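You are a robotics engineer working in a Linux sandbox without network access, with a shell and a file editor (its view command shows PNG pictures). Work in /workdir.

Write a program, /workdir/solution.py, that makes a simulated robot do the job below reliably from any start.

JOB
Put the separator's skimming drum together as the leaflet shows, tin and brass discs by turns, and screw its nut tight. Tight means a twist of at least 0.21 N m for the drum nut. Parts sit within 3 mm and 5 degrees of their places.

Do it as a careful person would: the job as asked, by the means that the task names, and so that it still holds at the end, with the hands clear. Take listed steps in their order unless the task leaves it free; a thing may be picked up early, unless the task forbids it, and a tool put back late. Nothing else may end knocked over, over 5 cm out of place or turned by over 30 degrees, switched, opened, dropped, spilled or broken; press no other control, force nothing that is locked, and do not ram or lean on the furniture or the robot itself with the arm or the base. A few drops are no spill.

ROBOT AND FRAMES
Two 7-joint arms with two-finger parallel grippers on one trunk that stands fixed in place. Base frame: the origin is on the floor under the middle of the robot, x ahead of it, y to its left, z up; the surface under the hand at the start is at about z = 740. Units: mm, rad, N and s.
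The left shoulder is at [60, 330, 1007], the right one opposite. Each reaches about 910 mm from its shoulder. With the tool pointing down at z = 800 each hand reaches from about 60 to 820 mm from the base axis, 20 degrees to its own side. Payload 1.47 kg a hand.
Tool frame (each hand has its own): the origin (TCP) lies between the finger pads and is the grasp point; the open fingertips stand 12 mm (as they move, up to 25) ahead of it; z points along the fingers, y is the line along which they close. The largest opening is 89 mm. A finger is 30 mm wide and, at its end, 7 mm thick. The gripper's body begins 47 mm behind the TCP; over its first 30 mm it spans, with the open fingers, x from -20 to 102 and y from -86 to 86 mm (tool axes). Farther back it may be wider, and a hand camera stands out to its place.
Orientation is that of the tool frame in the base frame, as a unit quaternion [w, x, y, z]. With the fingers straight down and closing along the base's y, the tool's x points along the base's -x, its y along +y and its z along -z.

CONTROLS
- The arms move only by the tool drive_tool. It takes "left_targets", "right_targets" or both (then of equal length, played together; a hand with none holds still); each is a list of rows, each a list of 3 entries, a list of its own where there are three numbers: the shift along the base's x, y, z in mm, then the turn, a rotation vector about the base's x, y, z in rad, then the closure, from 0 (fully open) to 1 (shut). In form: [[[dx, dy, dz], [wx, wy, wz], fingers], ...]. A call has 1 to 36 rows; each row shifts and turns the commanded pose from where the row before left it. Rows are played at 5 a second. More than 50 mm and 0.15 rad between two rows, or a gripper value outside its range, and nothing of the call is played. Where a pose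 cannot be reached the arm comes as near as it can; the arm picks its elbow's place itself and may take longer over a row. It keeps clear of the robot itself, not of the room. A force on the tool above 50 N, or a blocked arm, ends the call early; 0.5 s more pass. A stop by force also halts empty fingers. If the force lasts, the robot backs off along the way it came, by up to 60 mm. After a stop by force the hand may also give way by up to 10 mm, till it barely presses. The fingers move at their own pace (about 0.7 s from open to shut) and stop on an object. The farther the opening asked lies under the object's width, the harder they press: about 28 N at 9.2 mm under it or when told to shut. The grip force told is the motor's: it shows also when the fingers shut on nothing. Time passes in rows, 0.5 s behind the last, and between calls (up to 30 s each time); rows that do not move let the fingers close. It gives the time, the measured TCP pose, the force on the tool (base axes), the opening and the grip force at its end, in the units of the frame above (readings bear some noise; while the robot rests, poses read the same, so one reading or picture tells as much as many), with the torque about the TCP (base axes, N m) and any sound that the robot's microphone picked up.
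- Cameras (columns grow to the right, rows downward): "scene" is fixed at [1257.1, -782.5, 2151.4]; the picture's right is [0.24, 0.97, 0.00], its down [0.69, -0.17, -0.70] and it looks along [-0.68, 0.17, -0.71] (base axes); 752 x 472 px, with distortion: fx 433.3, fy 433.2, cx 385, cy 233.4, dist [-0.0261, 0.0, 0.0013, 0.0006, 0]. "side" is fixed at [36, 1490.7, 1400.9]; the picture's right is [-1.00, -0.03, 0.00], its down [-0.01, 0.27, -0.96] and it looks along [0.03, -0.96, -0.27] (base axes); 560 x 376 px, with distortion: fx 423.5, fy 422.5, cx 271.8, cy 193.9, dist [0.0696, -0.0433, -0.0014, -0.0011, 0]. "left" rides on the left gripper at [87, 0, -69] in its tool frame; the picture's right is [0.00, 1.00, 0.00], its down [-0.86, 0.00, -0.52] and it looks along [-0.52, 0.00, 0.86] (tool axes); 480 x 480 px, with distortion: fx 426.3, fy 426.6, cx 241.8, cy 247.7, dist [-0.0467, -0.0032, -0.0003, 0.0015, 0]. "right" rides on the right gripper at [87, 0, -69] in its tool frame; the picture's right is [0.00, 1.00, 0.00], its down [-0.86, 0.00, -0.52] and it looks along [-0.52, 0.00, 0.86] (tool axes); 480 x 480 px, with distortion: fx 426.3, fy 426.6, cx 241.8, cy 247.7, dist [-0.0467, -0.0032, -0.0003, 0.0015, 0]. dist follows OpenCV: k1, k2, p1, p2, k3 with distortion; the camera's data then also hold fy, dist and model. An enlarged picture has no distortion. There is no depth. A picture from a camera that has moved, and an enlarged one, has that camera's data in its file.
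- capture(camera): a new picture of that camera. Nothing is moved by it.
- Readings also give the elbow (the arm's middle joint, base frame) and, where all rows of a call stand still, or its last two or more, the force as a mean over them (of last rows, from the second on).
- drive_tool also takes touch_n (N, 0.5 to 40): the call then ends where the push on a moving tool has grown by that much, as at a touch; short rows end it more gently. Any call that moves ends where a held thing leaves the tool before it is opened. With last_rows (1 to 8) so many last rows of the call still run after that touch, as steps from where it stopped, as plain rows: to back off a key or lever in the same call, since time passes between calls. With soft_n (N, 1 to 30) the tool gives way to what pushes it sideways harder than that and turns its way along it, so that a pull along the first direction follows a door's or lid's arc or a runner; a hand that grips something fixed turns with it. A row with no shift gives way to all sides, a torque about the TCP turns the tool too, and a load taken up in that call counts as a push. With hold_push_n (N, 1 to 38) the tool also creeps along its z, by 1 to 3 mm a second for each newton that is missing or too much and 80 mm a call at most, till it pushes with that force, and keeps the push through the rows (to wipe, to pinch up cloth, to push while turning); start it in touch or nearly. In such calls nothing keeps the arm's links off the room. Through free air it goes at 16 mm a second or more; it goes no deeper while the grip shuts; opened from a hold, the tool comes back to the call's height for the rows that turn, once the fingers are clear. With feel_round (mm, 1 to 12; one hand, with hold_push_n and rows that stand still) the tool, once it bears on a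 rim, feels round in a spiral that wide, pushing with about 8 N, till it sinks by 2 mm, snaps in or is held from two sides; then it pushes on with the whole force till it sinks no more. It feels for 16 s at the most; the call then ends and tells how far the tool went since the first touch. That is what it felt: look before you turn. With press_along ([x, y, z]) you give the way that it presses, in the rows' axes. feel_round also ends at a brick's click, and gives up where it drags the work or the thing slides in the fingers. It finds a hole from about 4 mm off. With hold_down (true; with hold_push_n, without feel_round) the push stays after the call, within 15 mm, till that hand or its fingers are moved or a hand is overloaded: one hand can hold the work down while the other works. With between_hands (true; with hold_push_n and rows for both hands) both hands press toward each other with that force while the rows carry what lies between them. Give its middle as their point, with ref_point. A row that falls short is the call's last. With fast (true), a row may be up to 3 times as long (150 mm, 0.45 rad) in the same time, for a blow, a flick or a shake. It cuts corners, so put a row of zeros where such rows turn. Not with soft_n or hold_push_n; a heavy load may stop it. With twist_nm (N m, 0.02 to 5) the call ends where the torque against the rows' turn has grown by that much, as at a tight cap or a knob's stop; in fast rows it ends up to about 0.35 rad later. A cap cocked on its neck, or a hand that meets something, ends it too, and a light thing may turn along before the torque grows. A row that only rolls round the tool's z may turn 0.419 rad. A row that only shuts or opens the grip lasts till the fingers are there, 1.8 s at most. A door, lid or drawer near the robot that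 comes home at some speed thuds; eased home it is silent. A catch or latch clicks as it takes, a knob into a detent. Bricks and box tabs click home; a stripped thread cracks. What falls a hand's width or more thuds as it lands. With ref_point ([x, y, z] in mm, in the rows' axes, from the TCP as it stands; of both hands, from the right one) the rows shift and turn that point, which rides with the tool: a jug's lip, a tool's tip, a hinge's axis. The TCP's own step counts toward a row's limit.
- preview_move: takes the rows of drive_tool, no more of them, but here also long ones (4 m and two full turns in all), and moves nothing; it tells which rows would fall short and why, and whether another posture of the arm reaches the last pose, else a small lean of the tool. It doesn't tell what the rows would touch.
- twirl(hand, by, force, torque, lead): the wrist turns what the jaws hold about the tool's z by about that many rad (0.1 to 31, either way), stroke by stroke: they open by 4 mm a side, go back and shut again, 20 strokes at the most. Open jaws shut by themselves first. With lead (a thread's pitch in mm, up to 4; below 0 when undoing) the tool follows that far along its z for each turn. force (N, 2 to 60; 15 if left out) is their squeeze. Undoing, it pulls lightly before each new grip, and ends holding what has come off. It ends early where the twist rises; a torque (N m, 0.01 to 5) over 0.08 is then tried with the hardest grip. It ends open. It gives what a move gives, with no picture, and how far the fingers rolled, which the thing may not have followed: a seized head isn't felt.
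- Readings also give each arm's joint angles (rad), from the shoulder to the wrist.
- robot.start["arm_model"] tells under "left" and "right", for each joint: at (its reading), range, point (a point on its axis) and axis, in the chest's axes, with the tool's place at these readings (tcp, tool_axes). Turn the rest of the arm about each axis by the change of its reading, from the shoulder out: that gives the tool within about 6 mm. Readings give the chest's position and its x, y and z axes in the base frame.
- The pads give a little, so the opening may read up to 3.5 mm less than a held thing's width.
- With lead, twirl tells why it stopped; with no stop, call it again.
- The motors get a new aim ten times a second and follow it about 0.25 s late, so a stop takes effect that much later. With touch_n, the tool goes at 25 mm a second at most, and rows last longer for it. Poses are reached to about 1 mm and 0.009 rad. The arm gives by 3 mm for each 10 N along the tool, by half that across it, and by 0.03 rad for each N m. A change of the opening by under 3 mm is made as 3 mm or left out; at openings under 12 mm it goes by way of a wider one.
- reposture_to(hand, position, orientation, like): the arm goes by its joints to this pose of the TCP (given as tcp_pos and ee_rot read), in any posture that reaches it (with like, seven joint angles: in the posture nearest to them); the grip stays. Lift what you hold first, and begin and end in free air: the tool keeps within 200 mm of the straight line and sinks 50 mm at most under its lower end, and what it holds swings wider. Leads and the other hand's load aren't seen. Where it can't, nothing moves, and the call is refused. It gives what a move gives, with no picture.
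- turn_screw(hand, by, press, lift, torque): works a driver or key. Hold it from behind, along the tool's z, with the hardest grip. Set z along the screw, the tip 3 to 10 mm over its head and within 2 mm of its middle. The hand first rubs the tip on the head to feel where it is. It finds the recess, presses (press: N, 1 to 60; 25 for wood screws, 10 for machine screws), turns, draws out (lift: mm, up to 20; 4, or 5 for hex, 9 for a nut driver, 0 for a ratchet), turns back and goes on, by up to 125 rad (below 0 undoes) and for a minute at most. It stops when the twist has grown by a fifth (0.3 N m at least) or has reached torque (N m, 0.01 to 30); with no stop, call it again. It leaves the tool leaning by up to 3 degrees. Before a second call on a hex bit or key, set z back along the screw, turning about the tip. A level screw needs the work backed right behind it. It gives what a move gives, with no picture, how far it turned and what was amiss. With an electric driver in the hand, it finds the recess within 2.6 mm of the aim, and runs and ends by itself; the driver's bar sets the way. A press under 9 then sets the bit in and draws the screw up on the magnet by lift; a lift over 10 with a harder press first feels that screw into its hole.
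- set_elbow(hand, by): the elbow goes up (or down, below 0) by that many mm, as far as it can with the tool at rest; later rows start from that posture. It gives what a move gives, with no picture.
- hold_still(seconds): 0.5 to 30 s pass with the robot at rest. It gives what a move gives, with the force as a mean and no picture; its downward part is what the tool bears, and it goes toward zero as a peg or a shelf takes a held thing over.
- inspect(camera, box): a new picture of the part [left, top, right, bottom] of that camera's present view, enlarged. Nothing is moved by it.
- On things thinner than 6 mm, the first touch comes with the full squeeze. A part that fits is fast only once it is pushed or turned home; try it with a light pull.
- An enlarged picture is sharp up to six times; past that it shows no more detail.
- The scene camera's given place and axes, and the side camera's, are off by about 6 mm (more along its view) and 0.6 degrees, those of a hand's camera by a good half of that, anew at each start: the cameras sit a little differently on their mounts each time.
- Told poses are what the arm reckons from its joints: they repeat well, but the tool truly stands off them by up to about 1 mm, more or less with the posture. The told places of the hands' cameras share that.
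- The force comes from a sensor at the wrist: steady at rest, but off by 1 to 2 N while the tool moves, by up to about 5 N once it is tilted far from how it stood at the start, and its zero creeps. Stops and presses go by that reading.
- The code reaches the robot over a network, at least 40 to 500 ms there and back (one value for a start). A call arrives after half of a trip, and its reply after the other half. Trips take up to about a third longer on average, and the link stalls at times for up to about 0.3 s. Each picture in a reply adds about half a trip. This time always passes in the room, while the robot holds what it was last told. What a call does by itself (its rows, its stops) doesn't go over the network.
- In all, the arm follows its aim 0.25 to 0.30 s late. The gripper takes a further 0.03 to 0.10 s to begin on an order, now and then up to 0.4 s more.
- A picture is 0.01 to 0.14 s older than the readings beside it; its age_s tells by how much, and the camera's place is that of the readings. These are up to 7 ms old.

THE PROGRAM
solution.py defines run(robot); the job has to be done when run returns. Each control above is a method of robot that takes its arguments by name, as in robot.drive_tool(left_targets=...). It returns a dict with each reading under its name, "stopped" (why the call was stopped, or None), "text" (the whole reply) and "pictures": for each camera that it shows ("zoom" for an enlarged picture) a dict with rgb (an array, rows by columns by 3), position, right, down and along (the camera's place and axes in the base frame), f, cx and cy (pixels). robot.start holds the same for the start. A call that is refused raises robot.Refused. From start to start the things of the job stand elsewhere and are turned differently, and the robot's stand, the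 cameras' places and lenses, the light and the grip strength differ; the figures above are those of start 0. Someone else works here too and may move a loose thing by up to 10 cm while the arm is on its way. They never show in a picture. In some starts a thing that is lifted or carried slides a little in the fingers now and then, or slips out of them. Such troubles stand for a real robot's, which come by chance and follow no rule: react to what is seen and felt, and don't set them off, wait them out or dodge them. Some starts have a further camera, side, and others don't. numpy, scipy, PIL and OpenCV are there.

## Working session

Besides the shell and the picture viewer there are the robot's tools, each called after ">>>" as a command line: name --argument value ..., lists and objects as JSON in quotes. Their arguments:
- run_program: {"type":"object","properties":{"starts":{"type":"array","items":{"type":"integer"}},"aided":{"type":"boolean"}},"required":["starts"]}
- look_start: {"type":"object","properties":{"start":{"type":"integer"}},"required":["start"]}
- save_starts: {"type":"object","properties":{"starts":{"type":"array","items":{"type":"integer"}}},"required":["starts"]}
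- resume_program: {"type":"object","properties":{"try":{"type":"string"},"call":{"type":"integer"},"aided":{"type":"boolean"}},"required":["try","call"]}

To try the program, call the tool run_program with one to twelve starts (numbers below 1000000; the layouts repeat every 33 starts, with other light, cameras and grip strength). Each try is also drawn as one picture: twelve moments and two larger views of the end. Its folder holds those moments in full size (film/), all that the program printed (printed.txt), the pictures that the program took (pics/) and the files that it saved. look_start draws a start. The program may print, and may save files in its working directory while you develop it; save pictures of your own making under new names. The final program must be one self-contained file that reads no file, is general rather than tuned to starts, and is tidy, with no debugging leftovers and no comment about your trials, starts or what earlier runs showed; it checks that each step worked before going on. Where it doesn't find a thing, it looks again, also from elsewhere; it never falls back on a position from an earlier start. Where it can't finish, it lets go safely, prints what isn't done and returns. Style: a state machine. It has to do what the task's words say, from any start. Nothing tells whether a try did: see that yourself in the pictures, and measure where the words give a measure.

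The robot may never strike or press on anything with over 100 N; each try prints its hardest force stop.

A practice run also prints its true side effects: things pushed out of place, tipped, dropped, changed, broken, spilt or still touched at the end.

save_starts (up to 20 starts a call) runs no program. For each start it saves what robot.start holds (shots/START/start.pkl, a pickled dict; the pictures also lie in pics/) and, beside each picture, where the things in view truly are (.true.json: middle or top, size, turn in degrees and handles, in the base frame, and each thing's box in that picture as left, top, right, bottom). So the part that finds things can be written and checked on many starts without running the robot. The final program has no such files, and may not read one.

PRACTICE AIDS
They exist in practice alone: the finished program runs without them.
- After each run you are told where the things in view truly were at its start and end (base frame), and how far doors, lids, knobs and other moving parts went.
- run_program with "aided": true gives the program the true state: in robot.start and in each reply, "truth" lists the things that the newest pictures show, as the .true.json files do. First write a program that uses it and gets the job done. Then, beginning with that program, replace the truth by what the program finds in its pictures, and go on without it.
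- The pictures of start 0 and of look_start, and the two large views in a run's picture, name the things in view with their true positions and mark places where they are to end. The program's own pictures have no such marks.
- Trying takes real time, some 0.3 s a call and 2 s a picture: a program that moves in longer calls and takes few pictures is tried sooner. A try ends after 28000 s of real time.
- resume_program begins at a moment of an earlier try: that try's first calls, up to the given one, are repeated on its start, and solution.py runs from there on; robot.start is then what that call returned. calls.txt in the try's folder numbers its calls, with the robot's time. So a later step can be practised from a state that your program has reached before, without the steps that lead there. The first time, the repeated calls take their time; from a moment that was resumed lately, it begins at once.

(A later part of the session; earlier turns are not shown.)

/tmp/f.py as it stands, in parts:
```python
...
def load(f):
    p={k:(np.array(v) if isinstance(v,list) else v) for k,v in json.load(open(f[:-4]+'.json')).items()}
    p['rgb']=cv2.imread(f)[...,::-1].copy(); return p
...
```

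```bash
cd /workdir && cat src/10_motion.py src/25_shapes.py src/30_plan.py
```

```text
import contextlib
import itertools
import math
from dataclasses import dataclass, field, replace

import cv2
import numpy as np
from scipy.optimize import least_squares
from scipy.spatial.transform import Rotation

UP = np.array([0.0, 0.0, 1.0])
DOWN = np.diag([-1.0, 1.0, -1.0])
FULL_OPENING = 88.9
PALM, KNUCKLE = 47.0, 21.0   # how far behind the TCP the hand's body and the fingers' links begin


def turn(vector):
    return Rotation.from_rotvec(vector).as_matrix()


def turn_of(matrix):
    return Rotation.from_matrix(matrix).as_rotvec()


def unit(v):
    return v / np.maximum(np.linalg.norm(v, axis=-1, keepdims=True), 1e-9)


def level(v):
    return v * [1, 1, 0]


def apart(a, b):
    """Level distance between two points."""
    return np.linalg.norm(level(a - b), axis=-1)


def angle_between(R1, R2):
    return np.linalg.norm(turn_of(R1 @ R2.T))


def wrap(angle, period=2 * math.pi):
    return (angle + period / 2) % period - period / 2


def swing(a, b):
    """Rotation vector of the shortest turn from direction a to direction b."""
    return unit(np.cross(a, b)) * math.atan2(np.linalg.norm(np.cross(a, b)), a @ b)


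def attitude(yaw, lean=0.0):
    """Tool pointing down, its camera opposite to the heading yaw, its fingers leaning toward that heading."""
    return turn([0, 0, yaw]) @ turn([0, -lean, 0]) @ DOWN


def fingertip(opening):
    """How far the fingertips stand ahead of the TCP at this opening."""
    return 55 * math.sqrt(1 - ((opening - 88.8) / 110 + 0.6448) ** 2) - 30.04


def hand_boxes(opening):
    """The hand as boxes (low and high corner, tool frame); the first six are the fingers and their links."""
    w, t = opening / 2, fingertip(opening)
    finger = np.array([[[-15, w, t - 62], [15, w + 7, t]], [[-13, w, t - 62], [13, w + 17, t - 21]],
                       [[-11, w, -85], [11, w + 42, t - 45]]])
    rest = [[[-27, -50, -150], [27, 50, -47]], [[30, -14, -115], [102, 14, -64]],
            [[-52, -17, -115], [-20, 17, -79]], [[-45, -45, -260], [45, 45, -150]]]
    return np.concatenate([finger, np.sort(finger * [1, -1, 1], axis=1), rest])


class Arm:
    """One arm: moves to absolute poses and keeps its last joint off its limits."""

    def __init__(self, robot, side):
        self.robot, self.side = robot, side
        self.sign = 1 if side == "left" else -1
        self.reading = robot.start
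        model = robot.start["arm_model"][side]
        self.shoulder = np.array(model["point"][0]) + robot.start["chest position"]
        self.closure = 0.0
        camera = robot.start["pictures"][side]
        axes = Rotation.from_matrix(np.array([camera["right"], camera["down"], camera["along"]]).T).as_matrix()
        self.mount = self.R.T @ (camera["position"] - self.p), self.R.T @ axes

    def call(self, control, **arguments):
        self.reading = getattr(self.robot, control)(**arguments)
        return self.reading

    def read(self, name):
        return np.array(self.reading[f"{self.side}_{name}"], float)

    @property
    def p(self):
        return self.read("tcp_pos")

    @property
    def R(self):
        return Rotation.from_quat(self.read("ee_rot")[[1, 2, 3, 0]]).as_matrix()

    @property
    def opening(self):
        return float(self.read("opening"))

    def is_at(self, p, R):
        return np.linalg.norm(self.p - p) < 5 and angle_between(self.R, R) < 0.05

    def look(self):
        picture = self.robot.capture(camera=self.side)["pictures"][self.side]
        return View(picture, self.p, self.R, self.opening, self.mount)

    def wrist(self, p, R):
        """Shoulder-to-wrist distance, wrist bend, first joint and last joint of the elbow-up posture for a pose."""
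        z = R[:, 2]
        flange = p - 247 * z - self.shoulder
        heading = unit(level(flange))
        forearm = unit(heading - 0.45 * UP)
        out = unit(forearm - (forearm @ z) * z)
        roll = math.atan2(out @ R[:, 1], out @ R[:, 0]) * self.sign
        return np.linalg.norm(flange - 76 * out), math.acos(forearm @ z), -self.sign * math.atan2(heading[1], heading[0]), roll

    def can_reach(self, p, R):
        distance, bend, _, roll = self.wrist(p, R)
        return 330 < distance < 641 and bend > 0.45 and abs(roll) < 2.7

    def jump(self, p, R):
        """Go through free air to a pose, taking up the elbow-up posture."""
        distance, bend, first, last = self.wrist(p, R)
        shoulder, elbow = (float(np.interp(distance, [350, 490, 610], angles)) for angles in ([0.0, 0.1, 0.9], [2.4, 1.85, 1.1]))
        quaternion = Rotation.from_matrix(R).as_quat()[[3, 0, 1, 2]]
        with contextlib.suppress(self.robot.Refused):
            self.call("reposture_to", hand=self.side, position=p.tolist(), orientation=quaternion.tolist(),
                      like=[first, shoulder, 0.0, elbow, 0.0, bend, last])

    def move(self, p=None, R=None, opening=None, step=40.0, rest=0, **guards):
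        """Go straight to a pose; gives why the move was stopped, or None."""
        if opening is not None:
            self.closure = float(np.clip(1 - opening / FULL_OPENING, 0, 1))
        p0, R0 = self.p, self.R
        p = p0 if p is None else np.asarray(p, float)
        R = R0 if R is None else R
        tip = swing(R0[:, 2], R[:, 2])
        roll = turn_of((turn(tip) @ R0).T @ R)[2]
        now = self.read("joint angles")[6]
        end = now + wrap(self.wrist(p, turn(tip) @ R0)[3] - now) - self.sign * roll
        roll += self.sign * 2 * math.pi * round((end - self.wrist(p, R)[3]) / (2 * math.pi))
        n = max(1, math.ceil(np.linalg.norm(p - p0) / step), math.ceil(math.hypot(np.linalg.norm(tip), roll) / 0.14))
        path = [turn(tip * i / n) @ R0 @ turn([0, 0, roll * i / n]) for i in range(n + 1)]
        rows = [[((p - p0) / n).tolist(), turn_of(b @ a.T).tolist(), self.closure] for a, b in zip(path, path[1:])]
        rows += [[[0, 0, 0], [0, 0, 0], self.closure]] * rest
        for i in range(0, len(rows), 36):
            if self.call("drive_tool", **{f"{self.side}_targets": rows[i:i + 36]}, **guards)["stopped"]:
                break
        return self.reading["stopped"]


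@dataclass(eq=False)
class Kind:
    name: str
    colour: str
    shape: Shape
    rim: tuple = (0, 0)      # radius and height of the circle by which it is spotted from above
    band: float = 0.0        # height at which the fingers take it
    width: float = 0.0       # opening of the fingers on it
    depth: float = 0.0       # how far the fingertips go past that height where there is room
    reversible: bool = False
    slack: tuple = (2.3, 2.6, 0.06)   # how far aside, how far too high or low and how tilted it may look in its place


CONE = Shape((7.6, 5), (13.1, 5), (26.2, -9), (27.1, -9), (27.1, -6.4), (12.3, 9), (7.6, 9))
RING = Kind("sealing ring", "red", Shape(*[(30.5 + 2 * math.cos(a), 2 * math.sin(a)) for a in np.arange(16) * math.pi / 8]),
            (30.5, 0), 0, 8.4, 2, True, (2.3, 2.3, 0.12))
TIN = Kind("tin disc", "grey", CONE, (27, -7), -7.7, 54, 6)
BRASS = replace(TIN, name="brass disc", colour="yellow")
DIVIDER = Kind("dividing disc", "blue", Shape((7.6, 1), (13.1, 1), (26.2, -13), (27.1, -13), (27.1, -10.4), (12.3, 5),
                                              (10.7, 5), (10.7, 13), (7.8, 13)), (27, -11), -11.7, 54, 6)
HOOD = Kind("drum hood", "grey", Shape((7.6, 21), (14, 21), (31, 4), (31, -29), (32.5, -29), (32.5, 4.8), (15, 21.8),
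                                       (15, 28.4), (14.5, 29), (7.6, 29)), (32.5, 5), -6, 65, 10)
NUT = Kind("drum nut", "yellow", Shape((7.25, -6.5), (14.8, -6.5), (14.8, 5.6), (14.35, 6.5), (7.25, 6.5)),
           (14.7, 6), 0, 29.5, 5, True, (2.5, 6, 0.15))
FOOT = Kind("drum foot", "grey", Shape((0, -32.4), (36.8, -32.4), (37.5, -30), (37.5, -20.7), (35.3, -20.7), (33.8, -22.2),
                                       (33.8, -27.5), (27.5, -27.5), (26.3, -25), (21, -25), (12, -15.5), (12, -9.5), (7, -9.5),
                                       (7, 42.5), (4.9, 47.5), (3.8, 47.5), (0, 44)), (37.5, -21))
PEG = Kind("peg", "wood", Shape((0, -17), (10.5, -17), (10.5, 12), (6.3, 12), (6.3, 15), (4.2, 17), (0, 17)))
SOCKET = Kind("socket", "wood", Shape((0, -8), (42, -8), (42, 8), (0, 8)))
DISCS = (TIN, BRASS, DIVIDER)

# The leaflet's order, and the height of each part's middle over the middle of the foot.
STEPS = [(RING, -25.7), *[((TIN, BRASS)[i % 2], -13.7 + 3.85 * i) for i in range(7)], (DIVIDER, 17.2), (HOOD, 5.3), (NUT, 50.0)]

# Heights over the middle of the foot.
NUT_HOME = 41.0
SPINDLE_TOP = 47.5
BOARD = -48.0
TABLE = -60.0

LEAFLET = 187.0          # how far behind the foot the leaning leaflet meets the table
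PITCH = 1.5              # of the spindle's thread
TIGHT = 0.21             # the least twist for the nut, N m
SQUEEZE = 9.5            # how far under a part's width the fingers are told to shut
STEEPEST = (-1.4, 0.7)   # the leans between which the hand can come down to the board

# Places, from the foot, over which the camera looks for a part.
LOOKOUTS = [(85, -140), (85, 140), (-10, 0), (-50, -230), (-50, 230), (140, 0), (120, -340), (120, 340)]


def clearance(p, R, opening, points):
    """Least distance from the hand at a pose to the points, below 0 inside it."""
    boxes = hand_boxes(opening)
    q = (points - p) @ R
    q = q[((q > boxes.min((0, 1)) - 20) & (q < boxes.max((0, 1)) + 20)).all(1), None]
    gap = np.maximum(boxes[:, 0] - q, q - boxes[:, 1])
    return float((np.linalg.norm(np.maximum(gap, 0), axis=2) + np.minimum(gap.max(2), 0)).min(initial=20))


def corners(R, opening):
    """The corners of each of the hand's boxes, from the TCP, with the hand turned as R."""
    boxes = hand_boxes(opening)
    return np.stack([boxes[:, pick, (0, 1, 2)] for pick in itertools.product((0, 1), repeat=3)], 1) @ R.T


def lowest_height(R, opening):
    """How high over a surface the TCP must stay: the fingers may come down to it, the rest of the hand not."""
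    heights = corners(R, opening)[..., 2]
    return max(-heights[:6].min(), 7 - heights[6:].min())


@dataclass(eq=False)
class Grasp:
    arm: Arm
    part: Body
    R: np.ndarray
    wall: int      # for the ring, the side of it that the fingers pinch; 0 for a grip across the part
    shift: float   # how far the fingers stand off the part's middle, along their width, to keep clear of a neighbour
    floor: float   # height of the surface under the part

    @property
    def opening(self):
        return min(self.part.kind.width + (12 if self.wall else 16), FULL_OPENING)

    @property
    def away(self):
        """The way from which the hand comes: as near to upward as keeps the fingers beside the part."""
        return unit(UP - self.R[2, 1] * self.R[:, 1])

    @property
    def p(self):
        """Where the TCP must be. Of a leaning finger, the lower corner takes the part."""
        kind, R = self.part.kind, self.R
        aside = R[:, 0] * np.clip(self.shift + 40 * R[2, 0], -8, 8)
        p = self.part.world(kind.band * UP) + self.wall * 28.3 * R[:, 1] + aside + (kind.depth - fingertip(kind.width)) * R[:, 2]
        too_low = self.floor + 1 - p[2] - corners(R, kind.width)[:6, :, 2].min()
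        return p + R[:, 2] * max(too_low, 0) / R[2, 2]

    @property
    def tips(self):
        """Height of the fingers' lowest corner."""
        return self.p[2] + corners(self.R, self.part.kind.width)[:6, :, 2].min()
```

```bash
cd /workdir && cat src/20_vision.py
```

```text
# Green over red, and blue over green.
TINTS = {"red": (0.53, 0.72), "yellow": (0.74, 0.45), "grey": (0.97, 0.95), "blue": (1.34, 1.12)}


class Shape:
    """A solid of revolution about z, given by its section: (radius, height) corners, anticlockwise."""

    def __init__(self, *corners):
        self.a = np.array(corners, float)
        self.b = np.roll(self.a, -1, axis=0)
        self.normal = unit(self.b - self.a) @ [[0, -1], [1, 0]]
        self.radius, self.half = self.a[:, 0].max(), self.a[:, 1].max()
        self.hole = self.a[:, 0].min()
        self.mouth = self.a[self.a[:, 0] < self.hole + 0.5, 1].min()
        section = np.concatenate([np.linspace(a, b, 1 + int(math.dist(a, b) / 5), endpoint=False) for a, b in zip(self.a, self.b)])
        self.surface = self.sweep(section, 6 + section[:, 0])
        pieces = np.roll(section, -1, axis=0) - section
        self.skin = self.sweep(section + pieces / 2, np.linalg.norm(pieces, axis=1) * (section + pieces / 2)[:, 0] / 2)

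    @staticmethod
    def sweep(section, counts):
        return np.array([(r * math.cos(t), r * math.sin(t), z) for (r, z), n in zip(section, counts)
                         for t in np.linspace(0, 2 * math.pi, int(n), endpoint=False)])

    def hides(self, points, eye):
        """Which of the points the solid hides from the eye (all in its own frame)."""
        d = unit(eye - points)[:, None]
        o = points[:, None]
        nr, nz = self.normal.T
        c, e = (self.normal * self.a).sum(1) - nz * o[..., 2], nz * d[..., 2]
        qa = nr ** 2 * (d[..., :2] ** 2).sum(-1) - e ** 2 + 1e-12
        qb = nr ** 2 * (o * d)[..., :2].sum(-1) + c * e
        square = qb ** 2 - qa * (nr ** 2 * (o[..., :2] ** 2).sum(-1) - c ** 2)
        hidden = np.zeros(len(points), bool)
        for sign in (-1, 1):
            t = (-qb + sign * np.sqrt(np.maximum(square, 0))) / qa
            hit = o + t[..., None] * d
            section = np.stack([np.hypot(hit[..., 0], hit[..., 1]), hit[..., 2]], -1) - self.a
            share = (section * (self.b - self.a)).sum(-1) / ((self.b - self.a) ** 2).sum(-1)
            on_face = (np.abs((section * self.normal).sum(-1)) < 0.01) & (share >= 0) & (share <= 1)
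            hidden |= (on_face & (t > 0.7)).any(1)
        return hidden

    def outline(self, eye, spacing):
        """Points and directions along the creases and limbs that the eye sees."""
        points, directions = [], []
        bearing, distance = math.atan2(eye[1], eye[0]), math.hypot(eye[0], eye[1])
        for (r, z), end, before, after in zip(self.a, self.b, np.roll(self.normal, 1, axis=0), self.normal):
            if r > 0:
                angle = bearing + np.linspace(0, 2 * math.pi, max(16, int(6.3 * r / spacing)), endpoint=False)
                sight = np.stack([distance * np.cos(angle - bearing) - r, np.full(len(angle), eye[2] - z)], 1)
                faces = sight @ before > 0, sight @ after > 0
                convex = before[0] * after[1] > before[1] * after[0]
                angle = angle[(faces[0] ^ faces[1]) & convex | faces[0] & faces[1] & (before @ after < 0.85)]
                points.append(np.stack([r * np.cos(angle), r * np.sin(angle), z + 0 * angle], 1))
                directions.append(np.stack([-np.sin(angle), np.cos(angle), 0 * angle], 1))
            n = int(math.dist((r, z), end) / spacing)
            if after[0] > 0.1 and n and abs(r - after[1] / after[0] * (eye[2] - z)) < distance:
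                spread = math.acos((r - after[1] / after[0] * (eye[2] - z)) / distance)
                for angle in (bearing - spread, bearing + spread):
                    lift = np.array([[math.cos(angle), math.sin(angle), 0], UP])
                    points.append(((r, z) + np.outer((np.arange(n) + 0.5) / n, end - (r, z))) @ lift)
                    directions.append(np.tile(unit(end - (r, z)) @ lift, (n, 1)))
        points, directions = np.concatenate(points), np.concatenate(directions)
        seen = ~self.hides(points, eye)
        return points[seen], directions[seen]


@dataclass(eq=False)
class Body:
    """A kind of thing at a pose, with how well the pictures bore that pose out (0 to 1)."""

    kind: "Kind"
    p: np.ndarray
    R: np.ndarray = field(default_factory=lambda: np.eye(3))
    quality: float = 0.0

    @property
    def shape(self):
        return self.kind.shape

    @property
    def axis(self):
        return self.R[:, 2]

    @property
    def tilt(self):
        return math.acos(np.clip(self.axis[2], -1, 1))

    @property
    def surface(self):
        return self.world(self.shape.surface)

    def carried(self, p, R):
        """The body, given in a frame, with that frame at a pose."""
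        return replace(self, p=p + R @ self.p, R=R @ self.R)

    def relative(self, p, R):
        """The body in the frame that is at a pose."""
        return replace(self, p=(self.p - p) @ R, R=R.T @ self.R)

    def local(self, points):
        return (points - self.p) @ self.R

    def world(self, points):
        return points @ self.R.T + self.p


class View:
    """A hand camera's picture, undistorted, with the pose and opening of the hand that took it."""

    def __init__(self, picture, p, R, opening, mount):
        self.p, self.R, self.fingers = p, R, hand_boxes(opening)[:6]
        self.set_mount(mount)
        self.K = np.array([[picture["f"], 0, picture["cx"]], [0, picture.get("fy", picture["f"]), picture["cy"]], [0, 0, 1]])
        rgb = picture["rgb"].astype(np.float32)
        self.size = rgb.shape[1::-1]
        maps = cv2.initUndistortRectifyMap(self.K, np.array(picture.get("dist", [0.0] * 5), float), None, self.K, self.size, cv2.CV_32FC1)
        self.rgb = cv2.GaussianBlur(cv2.remap(rgb, *maps, cv2.INTER_CUBIC, borderMode=cv2.BORDER_REPLICATE), (0, 0), 0.7)
        self.tint = np.diff(np.log(np.maximum(self.rgb, 0) + 4), axis=2)
        redness = 220 * np.clip((self.rgb[..., 0] - self.rgb[..., 1]) / (self.rgb[..., :2].sum(2) + 30), 0.15, 0.45)
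        self.gradients, self.red_gradients = ([cv2.Sobel(image, cv2.CV_32F, 1 - k, k, scale=1 / 8) for k in (0, 1)]
                                              for image in (self.rgb, np.dstack([redness] * 3)))
        self.grain = float(np.median(np.linalg.norm(self.gradients[0], axis=2)))

    def set_mount(self, mount):
        self.eye, self.axes = self.p + self.R @ mount[0], self.R @ mount[1]

    def project(self, points):
        q = (points - self.eye) @ self.axes @ self.K.T
        return q[..., :2] / np.maximum(q[..., 2:], 1e-3)

    def point_at(self, pixel, height):
        ray = self.axes @ np.linalg.solve(self.K, [pixel[0], pixel[1], 1.0])
        return self.eye + ray * (height - self.eye[2]) / ray[2]

    def at(self, image, pixels):
        flat = np.asarray(pixels, np.float32).reshape(len(pixels), -1, 2)
        return cv2.remap(image, flat, None, cv2.INTER_LINEAR).reshape(pixels.shape[:-1] + image.shape[2:])

    def sees(self, points, others):
        """Which points are in the picture and hidden neither by the fingers nor by the other bodies."""
        pixels = self.project(points)
        seen = ((pixels > 4) & (pixels < np.subtract(self.size, 5))).all(1)
        eye = (self.eye - self.p) @ self.R
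        crossings = (self.fingers - eye) / ((points - self.eye) @ self.R + 1e-9)[:, None, None]
        entry, leave = crossings.min(2).max(2), crossings.max(2).min(2)
        seen &= ~((entry < leave) & (entry < 0.98) & (leave > 0)).any(1)
        for other in others:
            off = np.linalg.norm(np.cross(other.p - self.eye, unit(points - self.eye)), axis=1)
            near = seen & (off < other.shape.radius + other.shape.half)
            if near.any():
                seen[near] = ~other.shape.hides(other.local(points[near]), other.local(self.eye))
        return seen

    def edges(self, body, others):
        """The body's outline as far as it is in sight: world points, pixels and normals in the picture."""
        spacing = 4 * np.linalg.norm(body.p - self.eye) / self.K[0, 0]
        points, directions = body.shape.outline(body.local(self.eye), spacing)
        points, directions = body.world(points), directions @ body.R.T
        seen = self.sees(points, others)
        points, directions = points[seen], directions[seen]
        pixels = self.project(points)
        return points, pixels, unit(self.project(points + 0.1 * directions) - pixels) @ [[0, -1], [1, 0]]

    def contrast(self, pixels, normals, offsets, red):
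        """Edges that run across the normals, at offsets along them: their strength (0 to 1) and steepness."""
        line = pixels[:, None] + offsets[:, None] * normals[:, None]
        gx, gy = (self.at(g, line) for g in (self.red_gradients if red else self.gradients))
        nx, ny = normals[:, None, None, 0], normals[:, None, None, 1]
        across, along = np.linalg.norm(gx * nx + gy * ny, axis=2), np.linalg.norm(gy * nx - gx * ny, axis=2)
        strength = np.maximum(across - along - self.grain, 0)
        return strength / (strength + 4 + 2 * self.grain), across

    def colour(self, body, others=()):
        """The name of the colour that most of the body's visible surface has."""
        points = body.shape.skin[~body.shape.hides(body.shape.skin, body.local(self.eye))]
        points = body.world(points)
        points = points[self.sees(points, others)]
        if len(points) < 10:
            return None
        tint = np.median(self.at(self.tint, self.project(points)), axis=0)
        return min(TINTS, key=lambda name: np.linalg.norm(tint - np.log(TINTS[name])))

    def circles(self, radius, height):
        """Places where a picture from above suggests a level circle of this radius at about this height."""
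        gx, gy = self.gradients
        bearing = np.stack([(gx * gx - gy * gy).sum(2), 2 * (gx * gy).sum(2)])
        steep = np.hypot(*bearing) ** 0.5
        bearing /= (steep + 1e-3) * (steep + 4 + 2 * self.grain)
        r = self.K[0, 0] * radius / (self.eye[2] - height)
        y, x = np.mgrid[-int(r) - 5:int(r) + 6, -int(r) - 5:int(r) + 6]
        ring = np.exp(-((np.hypot(x, y) - r) / (1 + 0.04 * r)) ** 2)
        ring = ring / ring.sum() * np.exp(2j * np.arctan2(y, x))
        votes = sum(cv2.filter2D(f, -1, k, borderType=cv2.BORDER_CONSTANT) for f, k in zip(bearing, (ring.real, ring.imag)))
        return self.peaks(votes, r, 0.08, height)[:14]

    def patches(self, kind, height):
        """Places where a picture from above has a patch of a kind's size and colour."""
        r = self.K[0, 0] * kind.shape.radius / (self.eye[2] - height)
        likeness = np.maximum(0.4 - np.linalg.norm(self.tint - np.log(TINTS[kind.colour]), axis=2), 0)
        votes = cv2.GaussianBlur(likeness, (0, 0), 0.7 * r) - cv2.GaussianBlur(likeness, (0, 0), 1.2 * r)
        return self.peaks(votes, r, 0.004, height)

    def peaks(self, votes, apart, least, height):
        found = np.argwhere((votes == cv2.dilate(votes, np.ones((int(apart), int(apart))))) & (votes > least))
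        return [self.point_at(peak[::-1], height) for peak in sorted(found, key=lambda peak: -votes[tuple(peak)])]


def fit(body, views, doubt, others=()):
    """Fit a body's pose to the edges in the views. doubt: mm across and along the first view, rad of tilt."""
    sight = turn(swing(UP, unit(body.p - views[0].eye))).T
    doubt = np.array(doubt, float)[[0, 0, 1, 2, 2]] + 1e-6
    start, random = body, np.random.default_rng(0)
    for wide in (True, False, False):
        slopes, strengths, steeps, sectors = [], [], [], []
        offsets = np.arange(-40, 40.1, 1.0) if wide else np.arange(-4, 4.1, 0.5)
        tilts = body.R.T[:2]
        for view in views:
            points, pixels, normals = view.edges(body, others)
            if len(points):
                moves = [*sight, *(np.cross(w, points - body.p) for w in tilts)]
                slopes.append(np.stack([((view.project(points + m / 100) - pixels) * normals).sum(1) for m in moves], 1) * 100 * doubt)
                strength, steep = view.contrast(pixels, normals, offsets, body.kind.colour == "red")
                strengths.append(strength)
                steeps.append(steep)
                sectors.append(np.rint(np.arctan2(*normals.T) * 4 / math.pi).astype(int) % 4)
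        if sum(map(len, slopes)) < 25:
            return replace(body, quality=0.0)
        slopes, strengths, steeps, sectors = map(np.concatenate, (slopes, strengths, steeps, sectors))
        rows = np.arange(len(slopes))
        if wide:
            steps, quality = np.zeros((20, 5)), 0.0
            for width, blur in ((1.0, 2.5), (0.45, 1.7), (0.2, 1.1), (0.08, 0.6)):
                table = cv2.GaussianBlur(strengths, (0, 1), blur)
                trials = np.concatenate([steps, np.repeat(steps, 60, 0) + width * random.standard_normal((1200, 5))])
                index = np.clip(np.rint(trials @ slopes.T + 40).astype(int), 0, 80)
                steps = trials[np.argsort(0.002 * (trials ** 2).sum(1) - table[rows, index].mean(1))[:20]]
            step = steps[0]
        else:
            peaks = (steeps[:, 1:-1] >= steeps[:, :-2]) & (steeps[:, 1:-1] > steeps[:, 2:])
            best = np.argmax(peaks * strengths[:, 1:-1] * np.exp(-(offsets[1:-1] / 2.5) ** 2), 1)
            low, mid, high = (steeps[rows, best + k] for k in range(3))
            found = offsets[best + 1] + 0.25 * np.clip((high - low) / np.maximum(2 * mid - low - high, 1e-6), -1, 1)
            weight = strengths[rows, best + 1] * peaks[rows, best]
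            gone = np.r_[sight @ (body.p - start.p), tilts @ swing(start.axis, body.axis)] / doubt
            step = np.zeros(5)
            for tolerance in (2.0, 1.0, 0.7, 0.7):
                w = weight / (1 + ((found - slopes @ step) / tolerance) ** 2) ** 2
                step = np.linalg.solve((slopes.T * w) @ slopes + np.eye(5), (slopes.T * w) @ found - gone)
            met = (weight > 0.2) & (np.abs(found - slopes @ step) < 1.0)
            quality = float(np.mean(np.bincount(sectors, met, 4) / np.maximum(np.bincount(sectors, minlength=4), 1)))
        step = step * doubt
        body = replace(body, p=body.p + step[:3] @ sight, R=turn(step[3:] @ tilts) @ body.R, quality=quality)
    return body


def fit_any_way(kind, p, views, others):
    """The best pose for a thing near a place, whichever way up it lies."""
    axes = [turn([tilt * math.cos(a), tilt * math.sin(a), 0]) for tilt in np.linspace(0, math.pi, 7)
            for a in np.linspace(0, 2 * math.pi, 1 + int(11 * math.sin(tilt)), endpoint=False)]
    fits = [Body(kind, p, R) for R in axes if R[2, 2] > -0.1 or not kind.reversible]
    for doubt, kept in (((6, 10, 0.17), 10), ((3, 5, 0.12), 3), ((1, 2, 0.04), 1)):
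        fits = [fit(b, views, doubt, others) for b in fits]
        for b in fits:
            b.quality *= min(1, 1.25 * len(views[0].edges(b, others)[0]) / (1 + len(views[0].edges(b, ())[0])))
        fits = sorted(fits, key=lambda b: -b.quality)[:kept]
    if kind.reversible and fits[0].axis[2] < 0:
        fits[0].R = fits[0].R @ DOWN
    return fits[0]


def turned_by_dots(disc, view, others=()):
    """The disc with its own x toward one of the three dots on its cone, or None if no dots show."""
    angles = np.arange(360) * math.pi / 180
    rings = [np.stack([r * np.cos(angles), r * np.sin(angles), np.full(360, 30.8 - 1.04 * r - disc.shape.half)], 1)
             for r in (14.8, 19.0, 23.2)]
    inner, middle, outer = (np.log(view.at(view.rgb, view.project(disc.world(ring))).sum(1) + 20) for ring in rings)
    seen = view.sees(disc.world(rings[1]), others) & ~disc.shape.hides(rings[1], disc.local(view.eye))
    around = np.min([inner, outer, (np.roll(middle, 12) + np.roll(middle, -12)) / 2], axis=0)
    darkness = (np.maximum(around - middle, 0) * seen).reshape(3, 120).sum(0)
    darkness = np.convolve(np.tile(darkness, 3), np.ones(9) / 9, "same")[120:240]
    if darkness.max() < 0.22:
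        return None
    bearing = np.angle((darkness > 0.6 * darkness.max()) * darkness @ np.exp(3j * angles[:120])) / 3
    return replace(disc, R=disc.R @ turn(bearing * UP))
```

```bash
cd /workdir && ls shots | head -40 && python3 - <<'P'
import json,glob
f=sorted(glob.glob('shots/0/pics/*scene*.true.json') or glob.glob('shots/0/*scene*.true.json'))[0]
d=json.load(open(f))
for t in d if isinstance(d,list) else d['things']: print({k:v for k,v in t.items() if k!='box'})
P
ls runs/034_start51 runs/034_start51/film | head -40; cat dev.py vp.py
```

```text
0
1
10
11
12
13
14
15
16
17
18
19
2
20
21
22
23
24
25
26
27
28
29
3
30
31
32
33
34
35
36
37
38
39
4
5
6
7
8
9
{'name': 'sealing ring', 'centre': [730.0, 130.0, 762.0], 'size': [65.0, 65.0, 4.0], 'yaw': -90.0, 'tilt': 0, 'foot_top_z': [760.0, 764.0]}
{'name': 'tin disc', 'centre': [555.0, 125.0, 775.0], 'size': [54.0, 54.0, 18.0], 'yaw': -90.0, 'tilt': 0, 'foot_top_z': [766.0, 784.0]}
{'name': 'brass disc', 'centre': [555.0, -105.0, 775.0], 'size': [54.0, 54.0, 18.0], 'yaw': -90.0, 'tilt': 0, 'foot_top_z': [766.0, 784.0]}
{'name': 'tin disc', 'centre': [555.0, 215.0, 775.0], 'size': [54.0, 54.0, 18.0], 'yaw': -90.0, 'tilt': 0, 'foot_top_z': [766.0, 784.0]}
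{'name': 'brass disc', 'centre': [555.0, -195.0, 775.0], 'size': [54.0, 54.0, 18.0], 'yaw': -90.0, 'tilt': 0, 'foot_top_z': [766.0, 784.0]}
{'name': 'tin disc', 'centre': [640.0, 125.0, 775.0], 'size': [54.0, 54.0, 18.0], 'yaw': -90.0, 'tilt': 0, 'foot_top_z': [766.0, 784.0]}
{'name': 'brass disc', 'centre': [640.0, -105.0, 775.0], 'size': [54.0, 54.0, 18.0], 'yaw': -90.0, 'tilt': 0, 'foot_top_z': [766.0, 784.0]}
{'name': 'tin disc', 'centre': [640.0, 215.0, 775.0], 'size': [54.0, 54.0, 18.0], 'yaw': -90.0, 'tilt': 0, 'foot_top_z': [766.0, 784.0]}
{'name': 'dividing disc', 'centre': [640.0, -195.0, 779.0], 'size': [54.0, 54.0, 26.0], 'yaw': -90.0, 'tilt': 0, 'foot_top_z': [766.0, 792.0]}
{'name': 'drum hood', 'centre': [730.0, -110.0, 781.0], 'size': [65.0, 65.0, 58.0], 'yaw': -90.0, 'tilt': 0, 'foot_top_z': [752.0, 810.0]}
{'name': 'drum nut', 'centre': [765.0, -19.0, 758.0], 'size': [30.0, 30.0, 13.0], 'yaw': 151.0, 'tilt': 0, 'foot_top_z': [752.0, 765.0]}
{'name': 'drum foot', 'centre': [600.0, 10.0, 800.0], 'size': [75.0, 75.0, 95.0], 'yaw': -90.0, 'tilt': 0, 'foot_top_z': [752.0, 847.0]}
{'name': 'drying board', 'centre': [640.0, 10.0, 763.0], 'size': [560.0, 280.0, 46.0], 'yaw': -90.0, 'tilt': 0, 'foot_top_z': [740.0, 786.0]}
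runs/034_start51:
calls.txt
film
film.png
log.pkl
pics
printed.txt
solution.py
trace.txt

runs/034_start51/film:
00_0s.png
01_28s.png
02_50s.png
03_74s.png
04_91s.png
05_114s.png
06_139s.png
07_175s.png
08_210s.png
09_264s.png
10_316s.png
11_372s.png
import glob,json,pickle,os,time,sys
for f in sorted(glob.glob('/workdir/src/[0-9]*.py')): exec(compile(open(f).read(),f,'exec'))
np.set_printoptions(precision=2,suppress=True,linewidth=170)
MOUNT=(np.array([87,0,-70.]),Rotation.from_matrix(np.array([[0,1,0],[-0.856,0,-0.517],[-0.517,0,0.856]]).T).as_matrix())
def mnt(corr): return (MOUNT[0]+MOUNT[1]@corr[:3],MOUNT[1]@turn(corr[3:6]))
def loadpic(f,opening=88.8,corr=np.zeros(6)):
    j=json.load(open(f[:-4]+'.json')); j['rgb']=cv2.imread(f)[:,:,::-1].copy()
    ax=Rotation.from_matrix(np.array([j['right'],j['down'],j['along']]).T).as_matrix()
    R=ax@MOUNT[1].T; return View(j,np.array(j['position'])-R@MOUNT[0],R,opening,mnt(corr))
def mkview(e,corr=None): return View(e['pic'],e['p'],e['R'],float(e['opening']),e.get('mount',MOUNT) if corr is None else mnt(corr))
def draw(v,bodies,others=(),box=None,txt='',size=480):
    if box is None: c=np.array(v.size)/2-0.5; h=v.size[0]/2
    else: c=v.project(box[0]); h=box[1]*v.K[0,0]/np.linalg.norm(box[0]-v.eye)
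    z=size/2/h; M=np.array([[z,0,size/2-c[0]*z],[0,z,size/2-c[1]*z]])
    im=cv2.warpAffine(np.clip(v.rgb,0,255).astype(np.uint8)[:,:,::-1].copy(),M,(size,size),flags=cv2.INTER_CUBIC)
    for b in bodies:
        _,px,_=v.edges(b,[o for o in list(others)+list(bodies) if o is not b])
        for u in px@M[:,:2].T+M[:,2]: cv2.circle(im,tuple(int(t) for t in np.rint(u*16)),16,(255,0,255),-1,cv2.LINE_AA,4)
    cv2.putText(im,txt,(4,16),0,0.5,(0,0,0),3); cv2.putText(im,txt,(4,16),0,0.5,(0,255,255),1)
    return im
def mont(ims,n,name='view/m.png',size=None):
    ims=list(ims)
    if size: ims=[cv2.resize(i,(size,size),interpolation=cv2.INTER_AREA) for i in ims]
    while len(ims)%n: ims.append(np.zeros_like(ims[0]))
    cv2.imwrite(name,np.vstack([np.hstack(ims[i:i+n]) for i in range(0,len(ims),n)]))
from dev import *
KINDS={k.name:k for k in (RING,TIN,BRASS,DIVIDER,HOOD,NUT,FOOT,PEG)}
def show(run,idx,zoom=False):
    log=pickle.load(open(f'runs/{run}/log.pkl','rb')); ims=[]
    for i in idx:
        e=log[i]; v=mkview(e)
        fs=e['fits'][-14:]; bs=[Body(KINDS[f[0]],f[3],f[4]) for f in fs]
        if e['tag']=='find_foot': bs=bs[-1:]
        ims.append(draw(v,bs,txt=f"{i} {e['tag']} "+' '.join('%.2f'%f[5] for f in fs[:3]),box=(bs[0].p,bs[0].shape.radius*1.7) if zoom and bs else None))
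    return ims
if __name__=='__main__':
    ims=[]
    for a in sys.argv[2:]:
        run,idx=a.split(':'); z=idx.endswith('z'); ims+=show(run,[int(i) for i in idx.rstrip('z').split(',')],z)
    mont(ims,int(sys.argv[1]))
```

```bash
cd /workdir && python3 - <<'P'
import json,glob,numpy as np
for s in range(40):
    f=sorted(glob.glob(f'shots/{s}/pics/*scene*.true.json'))[0]
    d=json.load(open(f)); d=d if isinstance(d,list) else d['things']
    g={t['name']:t for t in d}
    b,ft=g['drying board'],g['drum foot']
    print(s,np.subtract(b['centre'],ft['centre']),b['size'],b['yaw'],ft['centre'],end=' | ' if s%2==0 else '\n')
P
python3 vp.py 4 034_start51:27,28,31,34 034_start51:28,31,34,36z
```

```text
0 [ 40.   0. -37.] [560.0, 280.0, 46.0] -90.0 [600.0, 10.0, 800.0] | 1 [ 40.   0. -37.] [560.0, 280.0, 46.0] -90.0 [600.0, -90.0, 800.0]Traceback (most recent call last):
  File "<stdin>", line 6, in <module>
KeyError: 'drying board'
```

View /workdir/view/m.png

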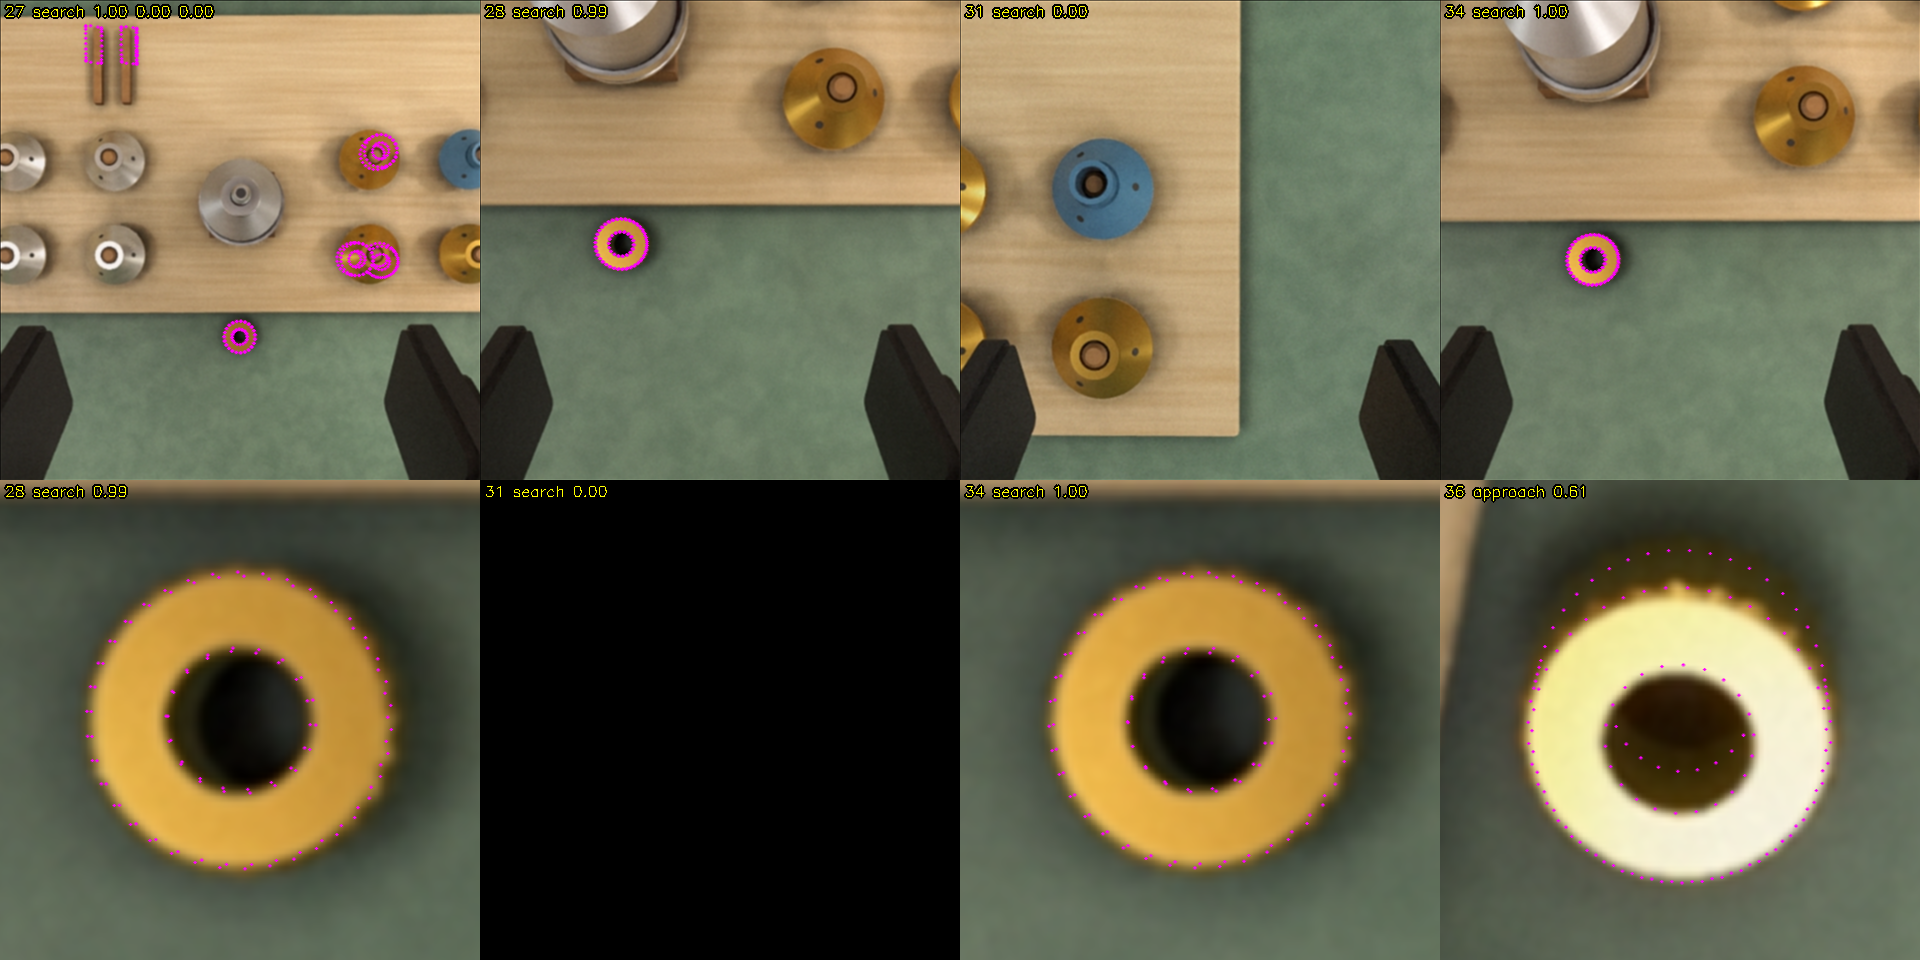

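```bash
cd /workdir && python3 - <<'P'
from dev import *
log=pickle.load(open('runs/034_start51/log.pkl','rb'))
for i in range(27,37):
    e=log[i]; print(i,e['tag'],e['side'],e['p'],e['R'][:,2],e['call'])
P
sed -n 98,120p runs/034_start51/calls.txt | cut -c1-260
python3 - <<'P'
import json,glob,numpy as np
seen=set()
for s in range(40):
  for f in sorted(glob.glob(f'/workdir/shots/{s}/pics/*.true.json')):
    d=json.load(open(f)); d=d if isinstance(d,list) else d['things']
    g={t['name']:t for t in d}
    if 'drying board' in g and 'drum foot' in g:
        b,ft=g['drying board'],g['drum foot']
        seen.add((tuple(np.subtract(b['centre'],ft['centre'])),tuple(b['size']),b['yaw']))
    for k in g: seen.add(k)
print(seen)
P
```

```text
27 search left [ 524.2   12.1 1047.6] [ 0.51  0.   -0.86] 100
28 search left [437.3 -42.  891.2] [ 0.51  0.   -0.86] 102
29 search left [575.4 264.9 892.5] [ 0.52  0.   -0.86] 104
30 search right [ 645.3 -127.8 1049.2] [ 0.52 -0.   -0.86] 107
31 search right [ 567.9 -248.3  894.7] [ 0.51  0.   -0.86] 109
32 search right [439.3  64.9 894.5] [ 0.51 -0.   -0.86] 111
33 search left [ 648.8  152.9 1046.8] [ 0.52  0.   -0.86] 114
34 search left [445.9 -35.8 892.5] [ 0.51  0.   -0.86] 116
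35 search left [572.2 259.9 892.8] [ 0.51 -0.   -0.86] 118
36 approach left [471.9  14.7 886.7] [-0.04  0.23 -0.97] 121
98 175.4 s drive_tool
99 177.6 s drive_tool
100 177.8 s capture
101 182.7 s drive_tool
102 182.8 s capture
103 185.9 s drive_tool
104 186.0 s capture
105 188.8 s drive_tool
106 191.5 s drive_tool
107 191.7 s capture
108 195.0 s drive_tool
109 195.2 s capture
110 198.2 s drive_tool
111 198.4 s capture
112 202.8 s drive_tool
113 205.3 s drive_tool
114 205.5 s capture
115 210.3 s drive_tool
116 210.4 s capture
117 213.6 s drive_tool
118 213.8 s capture
119 217.8 s drive_tool
120 219.1 s drive_tool
{'dividing disc', 'key dish', 'drying board', ((np.float64(40.0), np.float64(0.0), np.float64(-37.0)), (560.0, 280.0, 46.0), -90.0), 'shoe brush', 'drum foot', 'sealing ring', 'tin disc', 'brass disc', 'drum nut', 'drum hood', 'shoe brush drawer'}
```

```bash
cd /workdir && tail -32 runs/029_start14/trace.txt | cut -c1-250; cat t_drop3.txt; ls runs | tail -30 | tr '\n' ' '
```

```text
 242  374.8 LIFT 10 try 1
 243  375.8     drive_tool right [769.1, -59.9, 806.5] F [0.7, 0.3, -0.4] w 29.2 gf 25.3   
 244  377.3     drive_tool right [769.2, -60.6, 886.8] F [0.8, 0.0, -0.9] w 29.2 gf 24.2   
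 244  377.3 CARRY 10 try 1
 245  379.8     drive_tool right [562.3, -39.8, 886.2] F [0.9, 0.0, -0.6] w 29.2 gf 24.4   
 246  379.8   pic 63 drum nut [559.8 -39.6 866.6] d [ 0.2  0.1 -0.4] tilt 0.2 q 0.86 yellow err [-0.2  0.4  0.6] (tilt 0 yaw -44.0)
 246  379.8   pic 63 drum foot [598.9 -40.2 799. ] d [-0.2 -0.2 -0.6] tilt 0.0 q 0.87 grey err [-1.1 -0.2 -1. ] (tilt 0 yaw -90.0)
 246  379.8 ALIGN 10 try 1
 248  381.8   pic 64 drum nut [599.2 -40.8 859.1] d [0.  0.  0.1] tilt 0.7 q 0.80 yellow err [-0.8  0.2  0.1] (tilt 1 yaw -44.0)
 248  381.8 INSERT 10 try 1
 249  383.1     drive_tool right [600.8, -39.8, 878.7] F [0.8, 0.1, -0.5] w 29.2 gf 24.2   
 250  384.5     drive_tool right [601.9, -40.1, 869.7] F [0.6, 0.3, 0.4] w 29.2 gf 24.1 row 4 (right hand): TOUCH  
 250  384.5 RELEASE 10 try 1
 252  386.9 CHECK 10 try 1
 254  388.4   pic 65 drum foot [599.5 -40.  799.7] d [0.6 0.2 0.8] tilt 0.0 q 0.83 grey err [-0.5  0.  -0.3] (tilt 0 yaw -90.0)
 254  388.4   pic 65 drum nut [599.7 -39.6 849.7] d [ 0.3  0.3 -0. ] tilt 0.7 q 0.77 yellow err [-0.3  0.4 -0.3] (tilt 0 yaw -44.0)
 254  388.4 SCREW 10 try 1
 256  389.9   pic 66 drum foot [599.4 -40.1 799.8] d [-0.1 -0.1  0.1] tilt 0.0 q 0.85 grey err [-0.6 -0.1 -0.2] (tilt 0 yaw -90.0)
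 256  389.9   pic 66 drum nut [599.6 -39.8 849.8] d [0.1 0.2 0. ] tilt 0.5 q 0.75 yellow err [-0.4  0.2 -0.2] (tilt 0 yaw -44.0)
 258  393.4     drive_tool right [599.2, -40.1, 871.1] F [0.9, 0.3, 0.1] w 43.7 gf 0.0   
 259  444.0     twirl right [598.6, -40.1, 869.0] F [0.8, 0.3, 0.4] w 44.4 gf 0.0   
 263  449.2   pic 67 drum foot [599.1 -40.1 799.6] d [-0.3  0.  -0.2] tilt 0.0 q 0.81 grey err [-0.9 -0.1 -0.4] (tilt 0 yaw -93.0)
 263  449.2   pic 67 drum nut [599.8 -39.8 846.8] d [ 0.2 -0.  -0.6] tilt 0.1 q 0.73 yellow err [-0.2  0.2  0.8] (tilt 0 yaw -127.0)
 265  452.7     drive_tool right [599.1, -40.1, 868.9] F [0.9, 0.1, 0.2] w 43.9 gf 0.2   
 266  505.8     twirl right [598.6, -39.6, 866.4] F [0.9, 0.1, -0.1] w 44.9 gf 0.1   
 270  511.3   pic 68 drum foot [599.1 -40.1 799.6] d [ 0.  -0.  -0.1] tilt 0.0 q 0.81 grey err [-0.9 -0.1 -0.4] (tilt 0 yaw -93.0)
 270  511.3   pic 68 drum nut [600.8 -39.9 844.6] d [ 1.  -0.1 -0.2] tilt 0.7 q 0.86 yellow err [0.8 0.1 1.6] (tilt 0 yaw 150.0)
 272  514.2     drive_tool right [598.9, -40.2, 866.0] F [0.7, 0.1, 0.2] w 43.7 gf 0.0   
 273  563.1     twirl right [598.3, -39.6, 865.2] F [0.9, 0.2, 0.0] w 45.3 gf 0.0 the twist at the wrist rose to the torque asked for  
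 277  566.5   pic 69 drum foot [599.4 -40.2 799.5] d [ 0.3 -0.1 -0. ] tilt 0.0 q 0.80 grey err [-0.6 -0.2 -0.5] (tilt 0 yaw -91.0)
 277  566.5   pic 69 drum nut [599.8 -40.  840.7] d [-1.  -0.1 -2.9] tilt 0.6 q 0.77 yellow err [-0.2  0.  -0.3] (tilt 0 yaw -76.0)
 277  566.5 FINISH 11 try 1
del STEPS[1:9]
_r=_random.Random(round(float(robot.start['left_tcp_pos'][0])*10))
_d=lambda:_r.choice([('carry',1,_r.uniform(.1,.9)),('carry',1,_r.uniform(.1,.9)),('lift',2,_r.uniform(.3,1)),('align',1,_r.uniform(.1,.9))])
_DROPS.update({1:[_d()],2:[_d(),_d(),_d()]})
def screw():
    job.step+=1; return job.finish
job.screw=screw
028_start15 028_start16 028_start17 028_start18 028_start19 028_start20 028_start21 028_start22 028_start23 028_start24 029_start14 029_start23 029_start25 030_start26 030_start27 031_start22 032_start28 032_start29 032_start30 032_start31 033_start28 033_start29 033_start30 033_start31 034_start32 034_start35 034_start38 034_start47 034_start51 034_start54 
```

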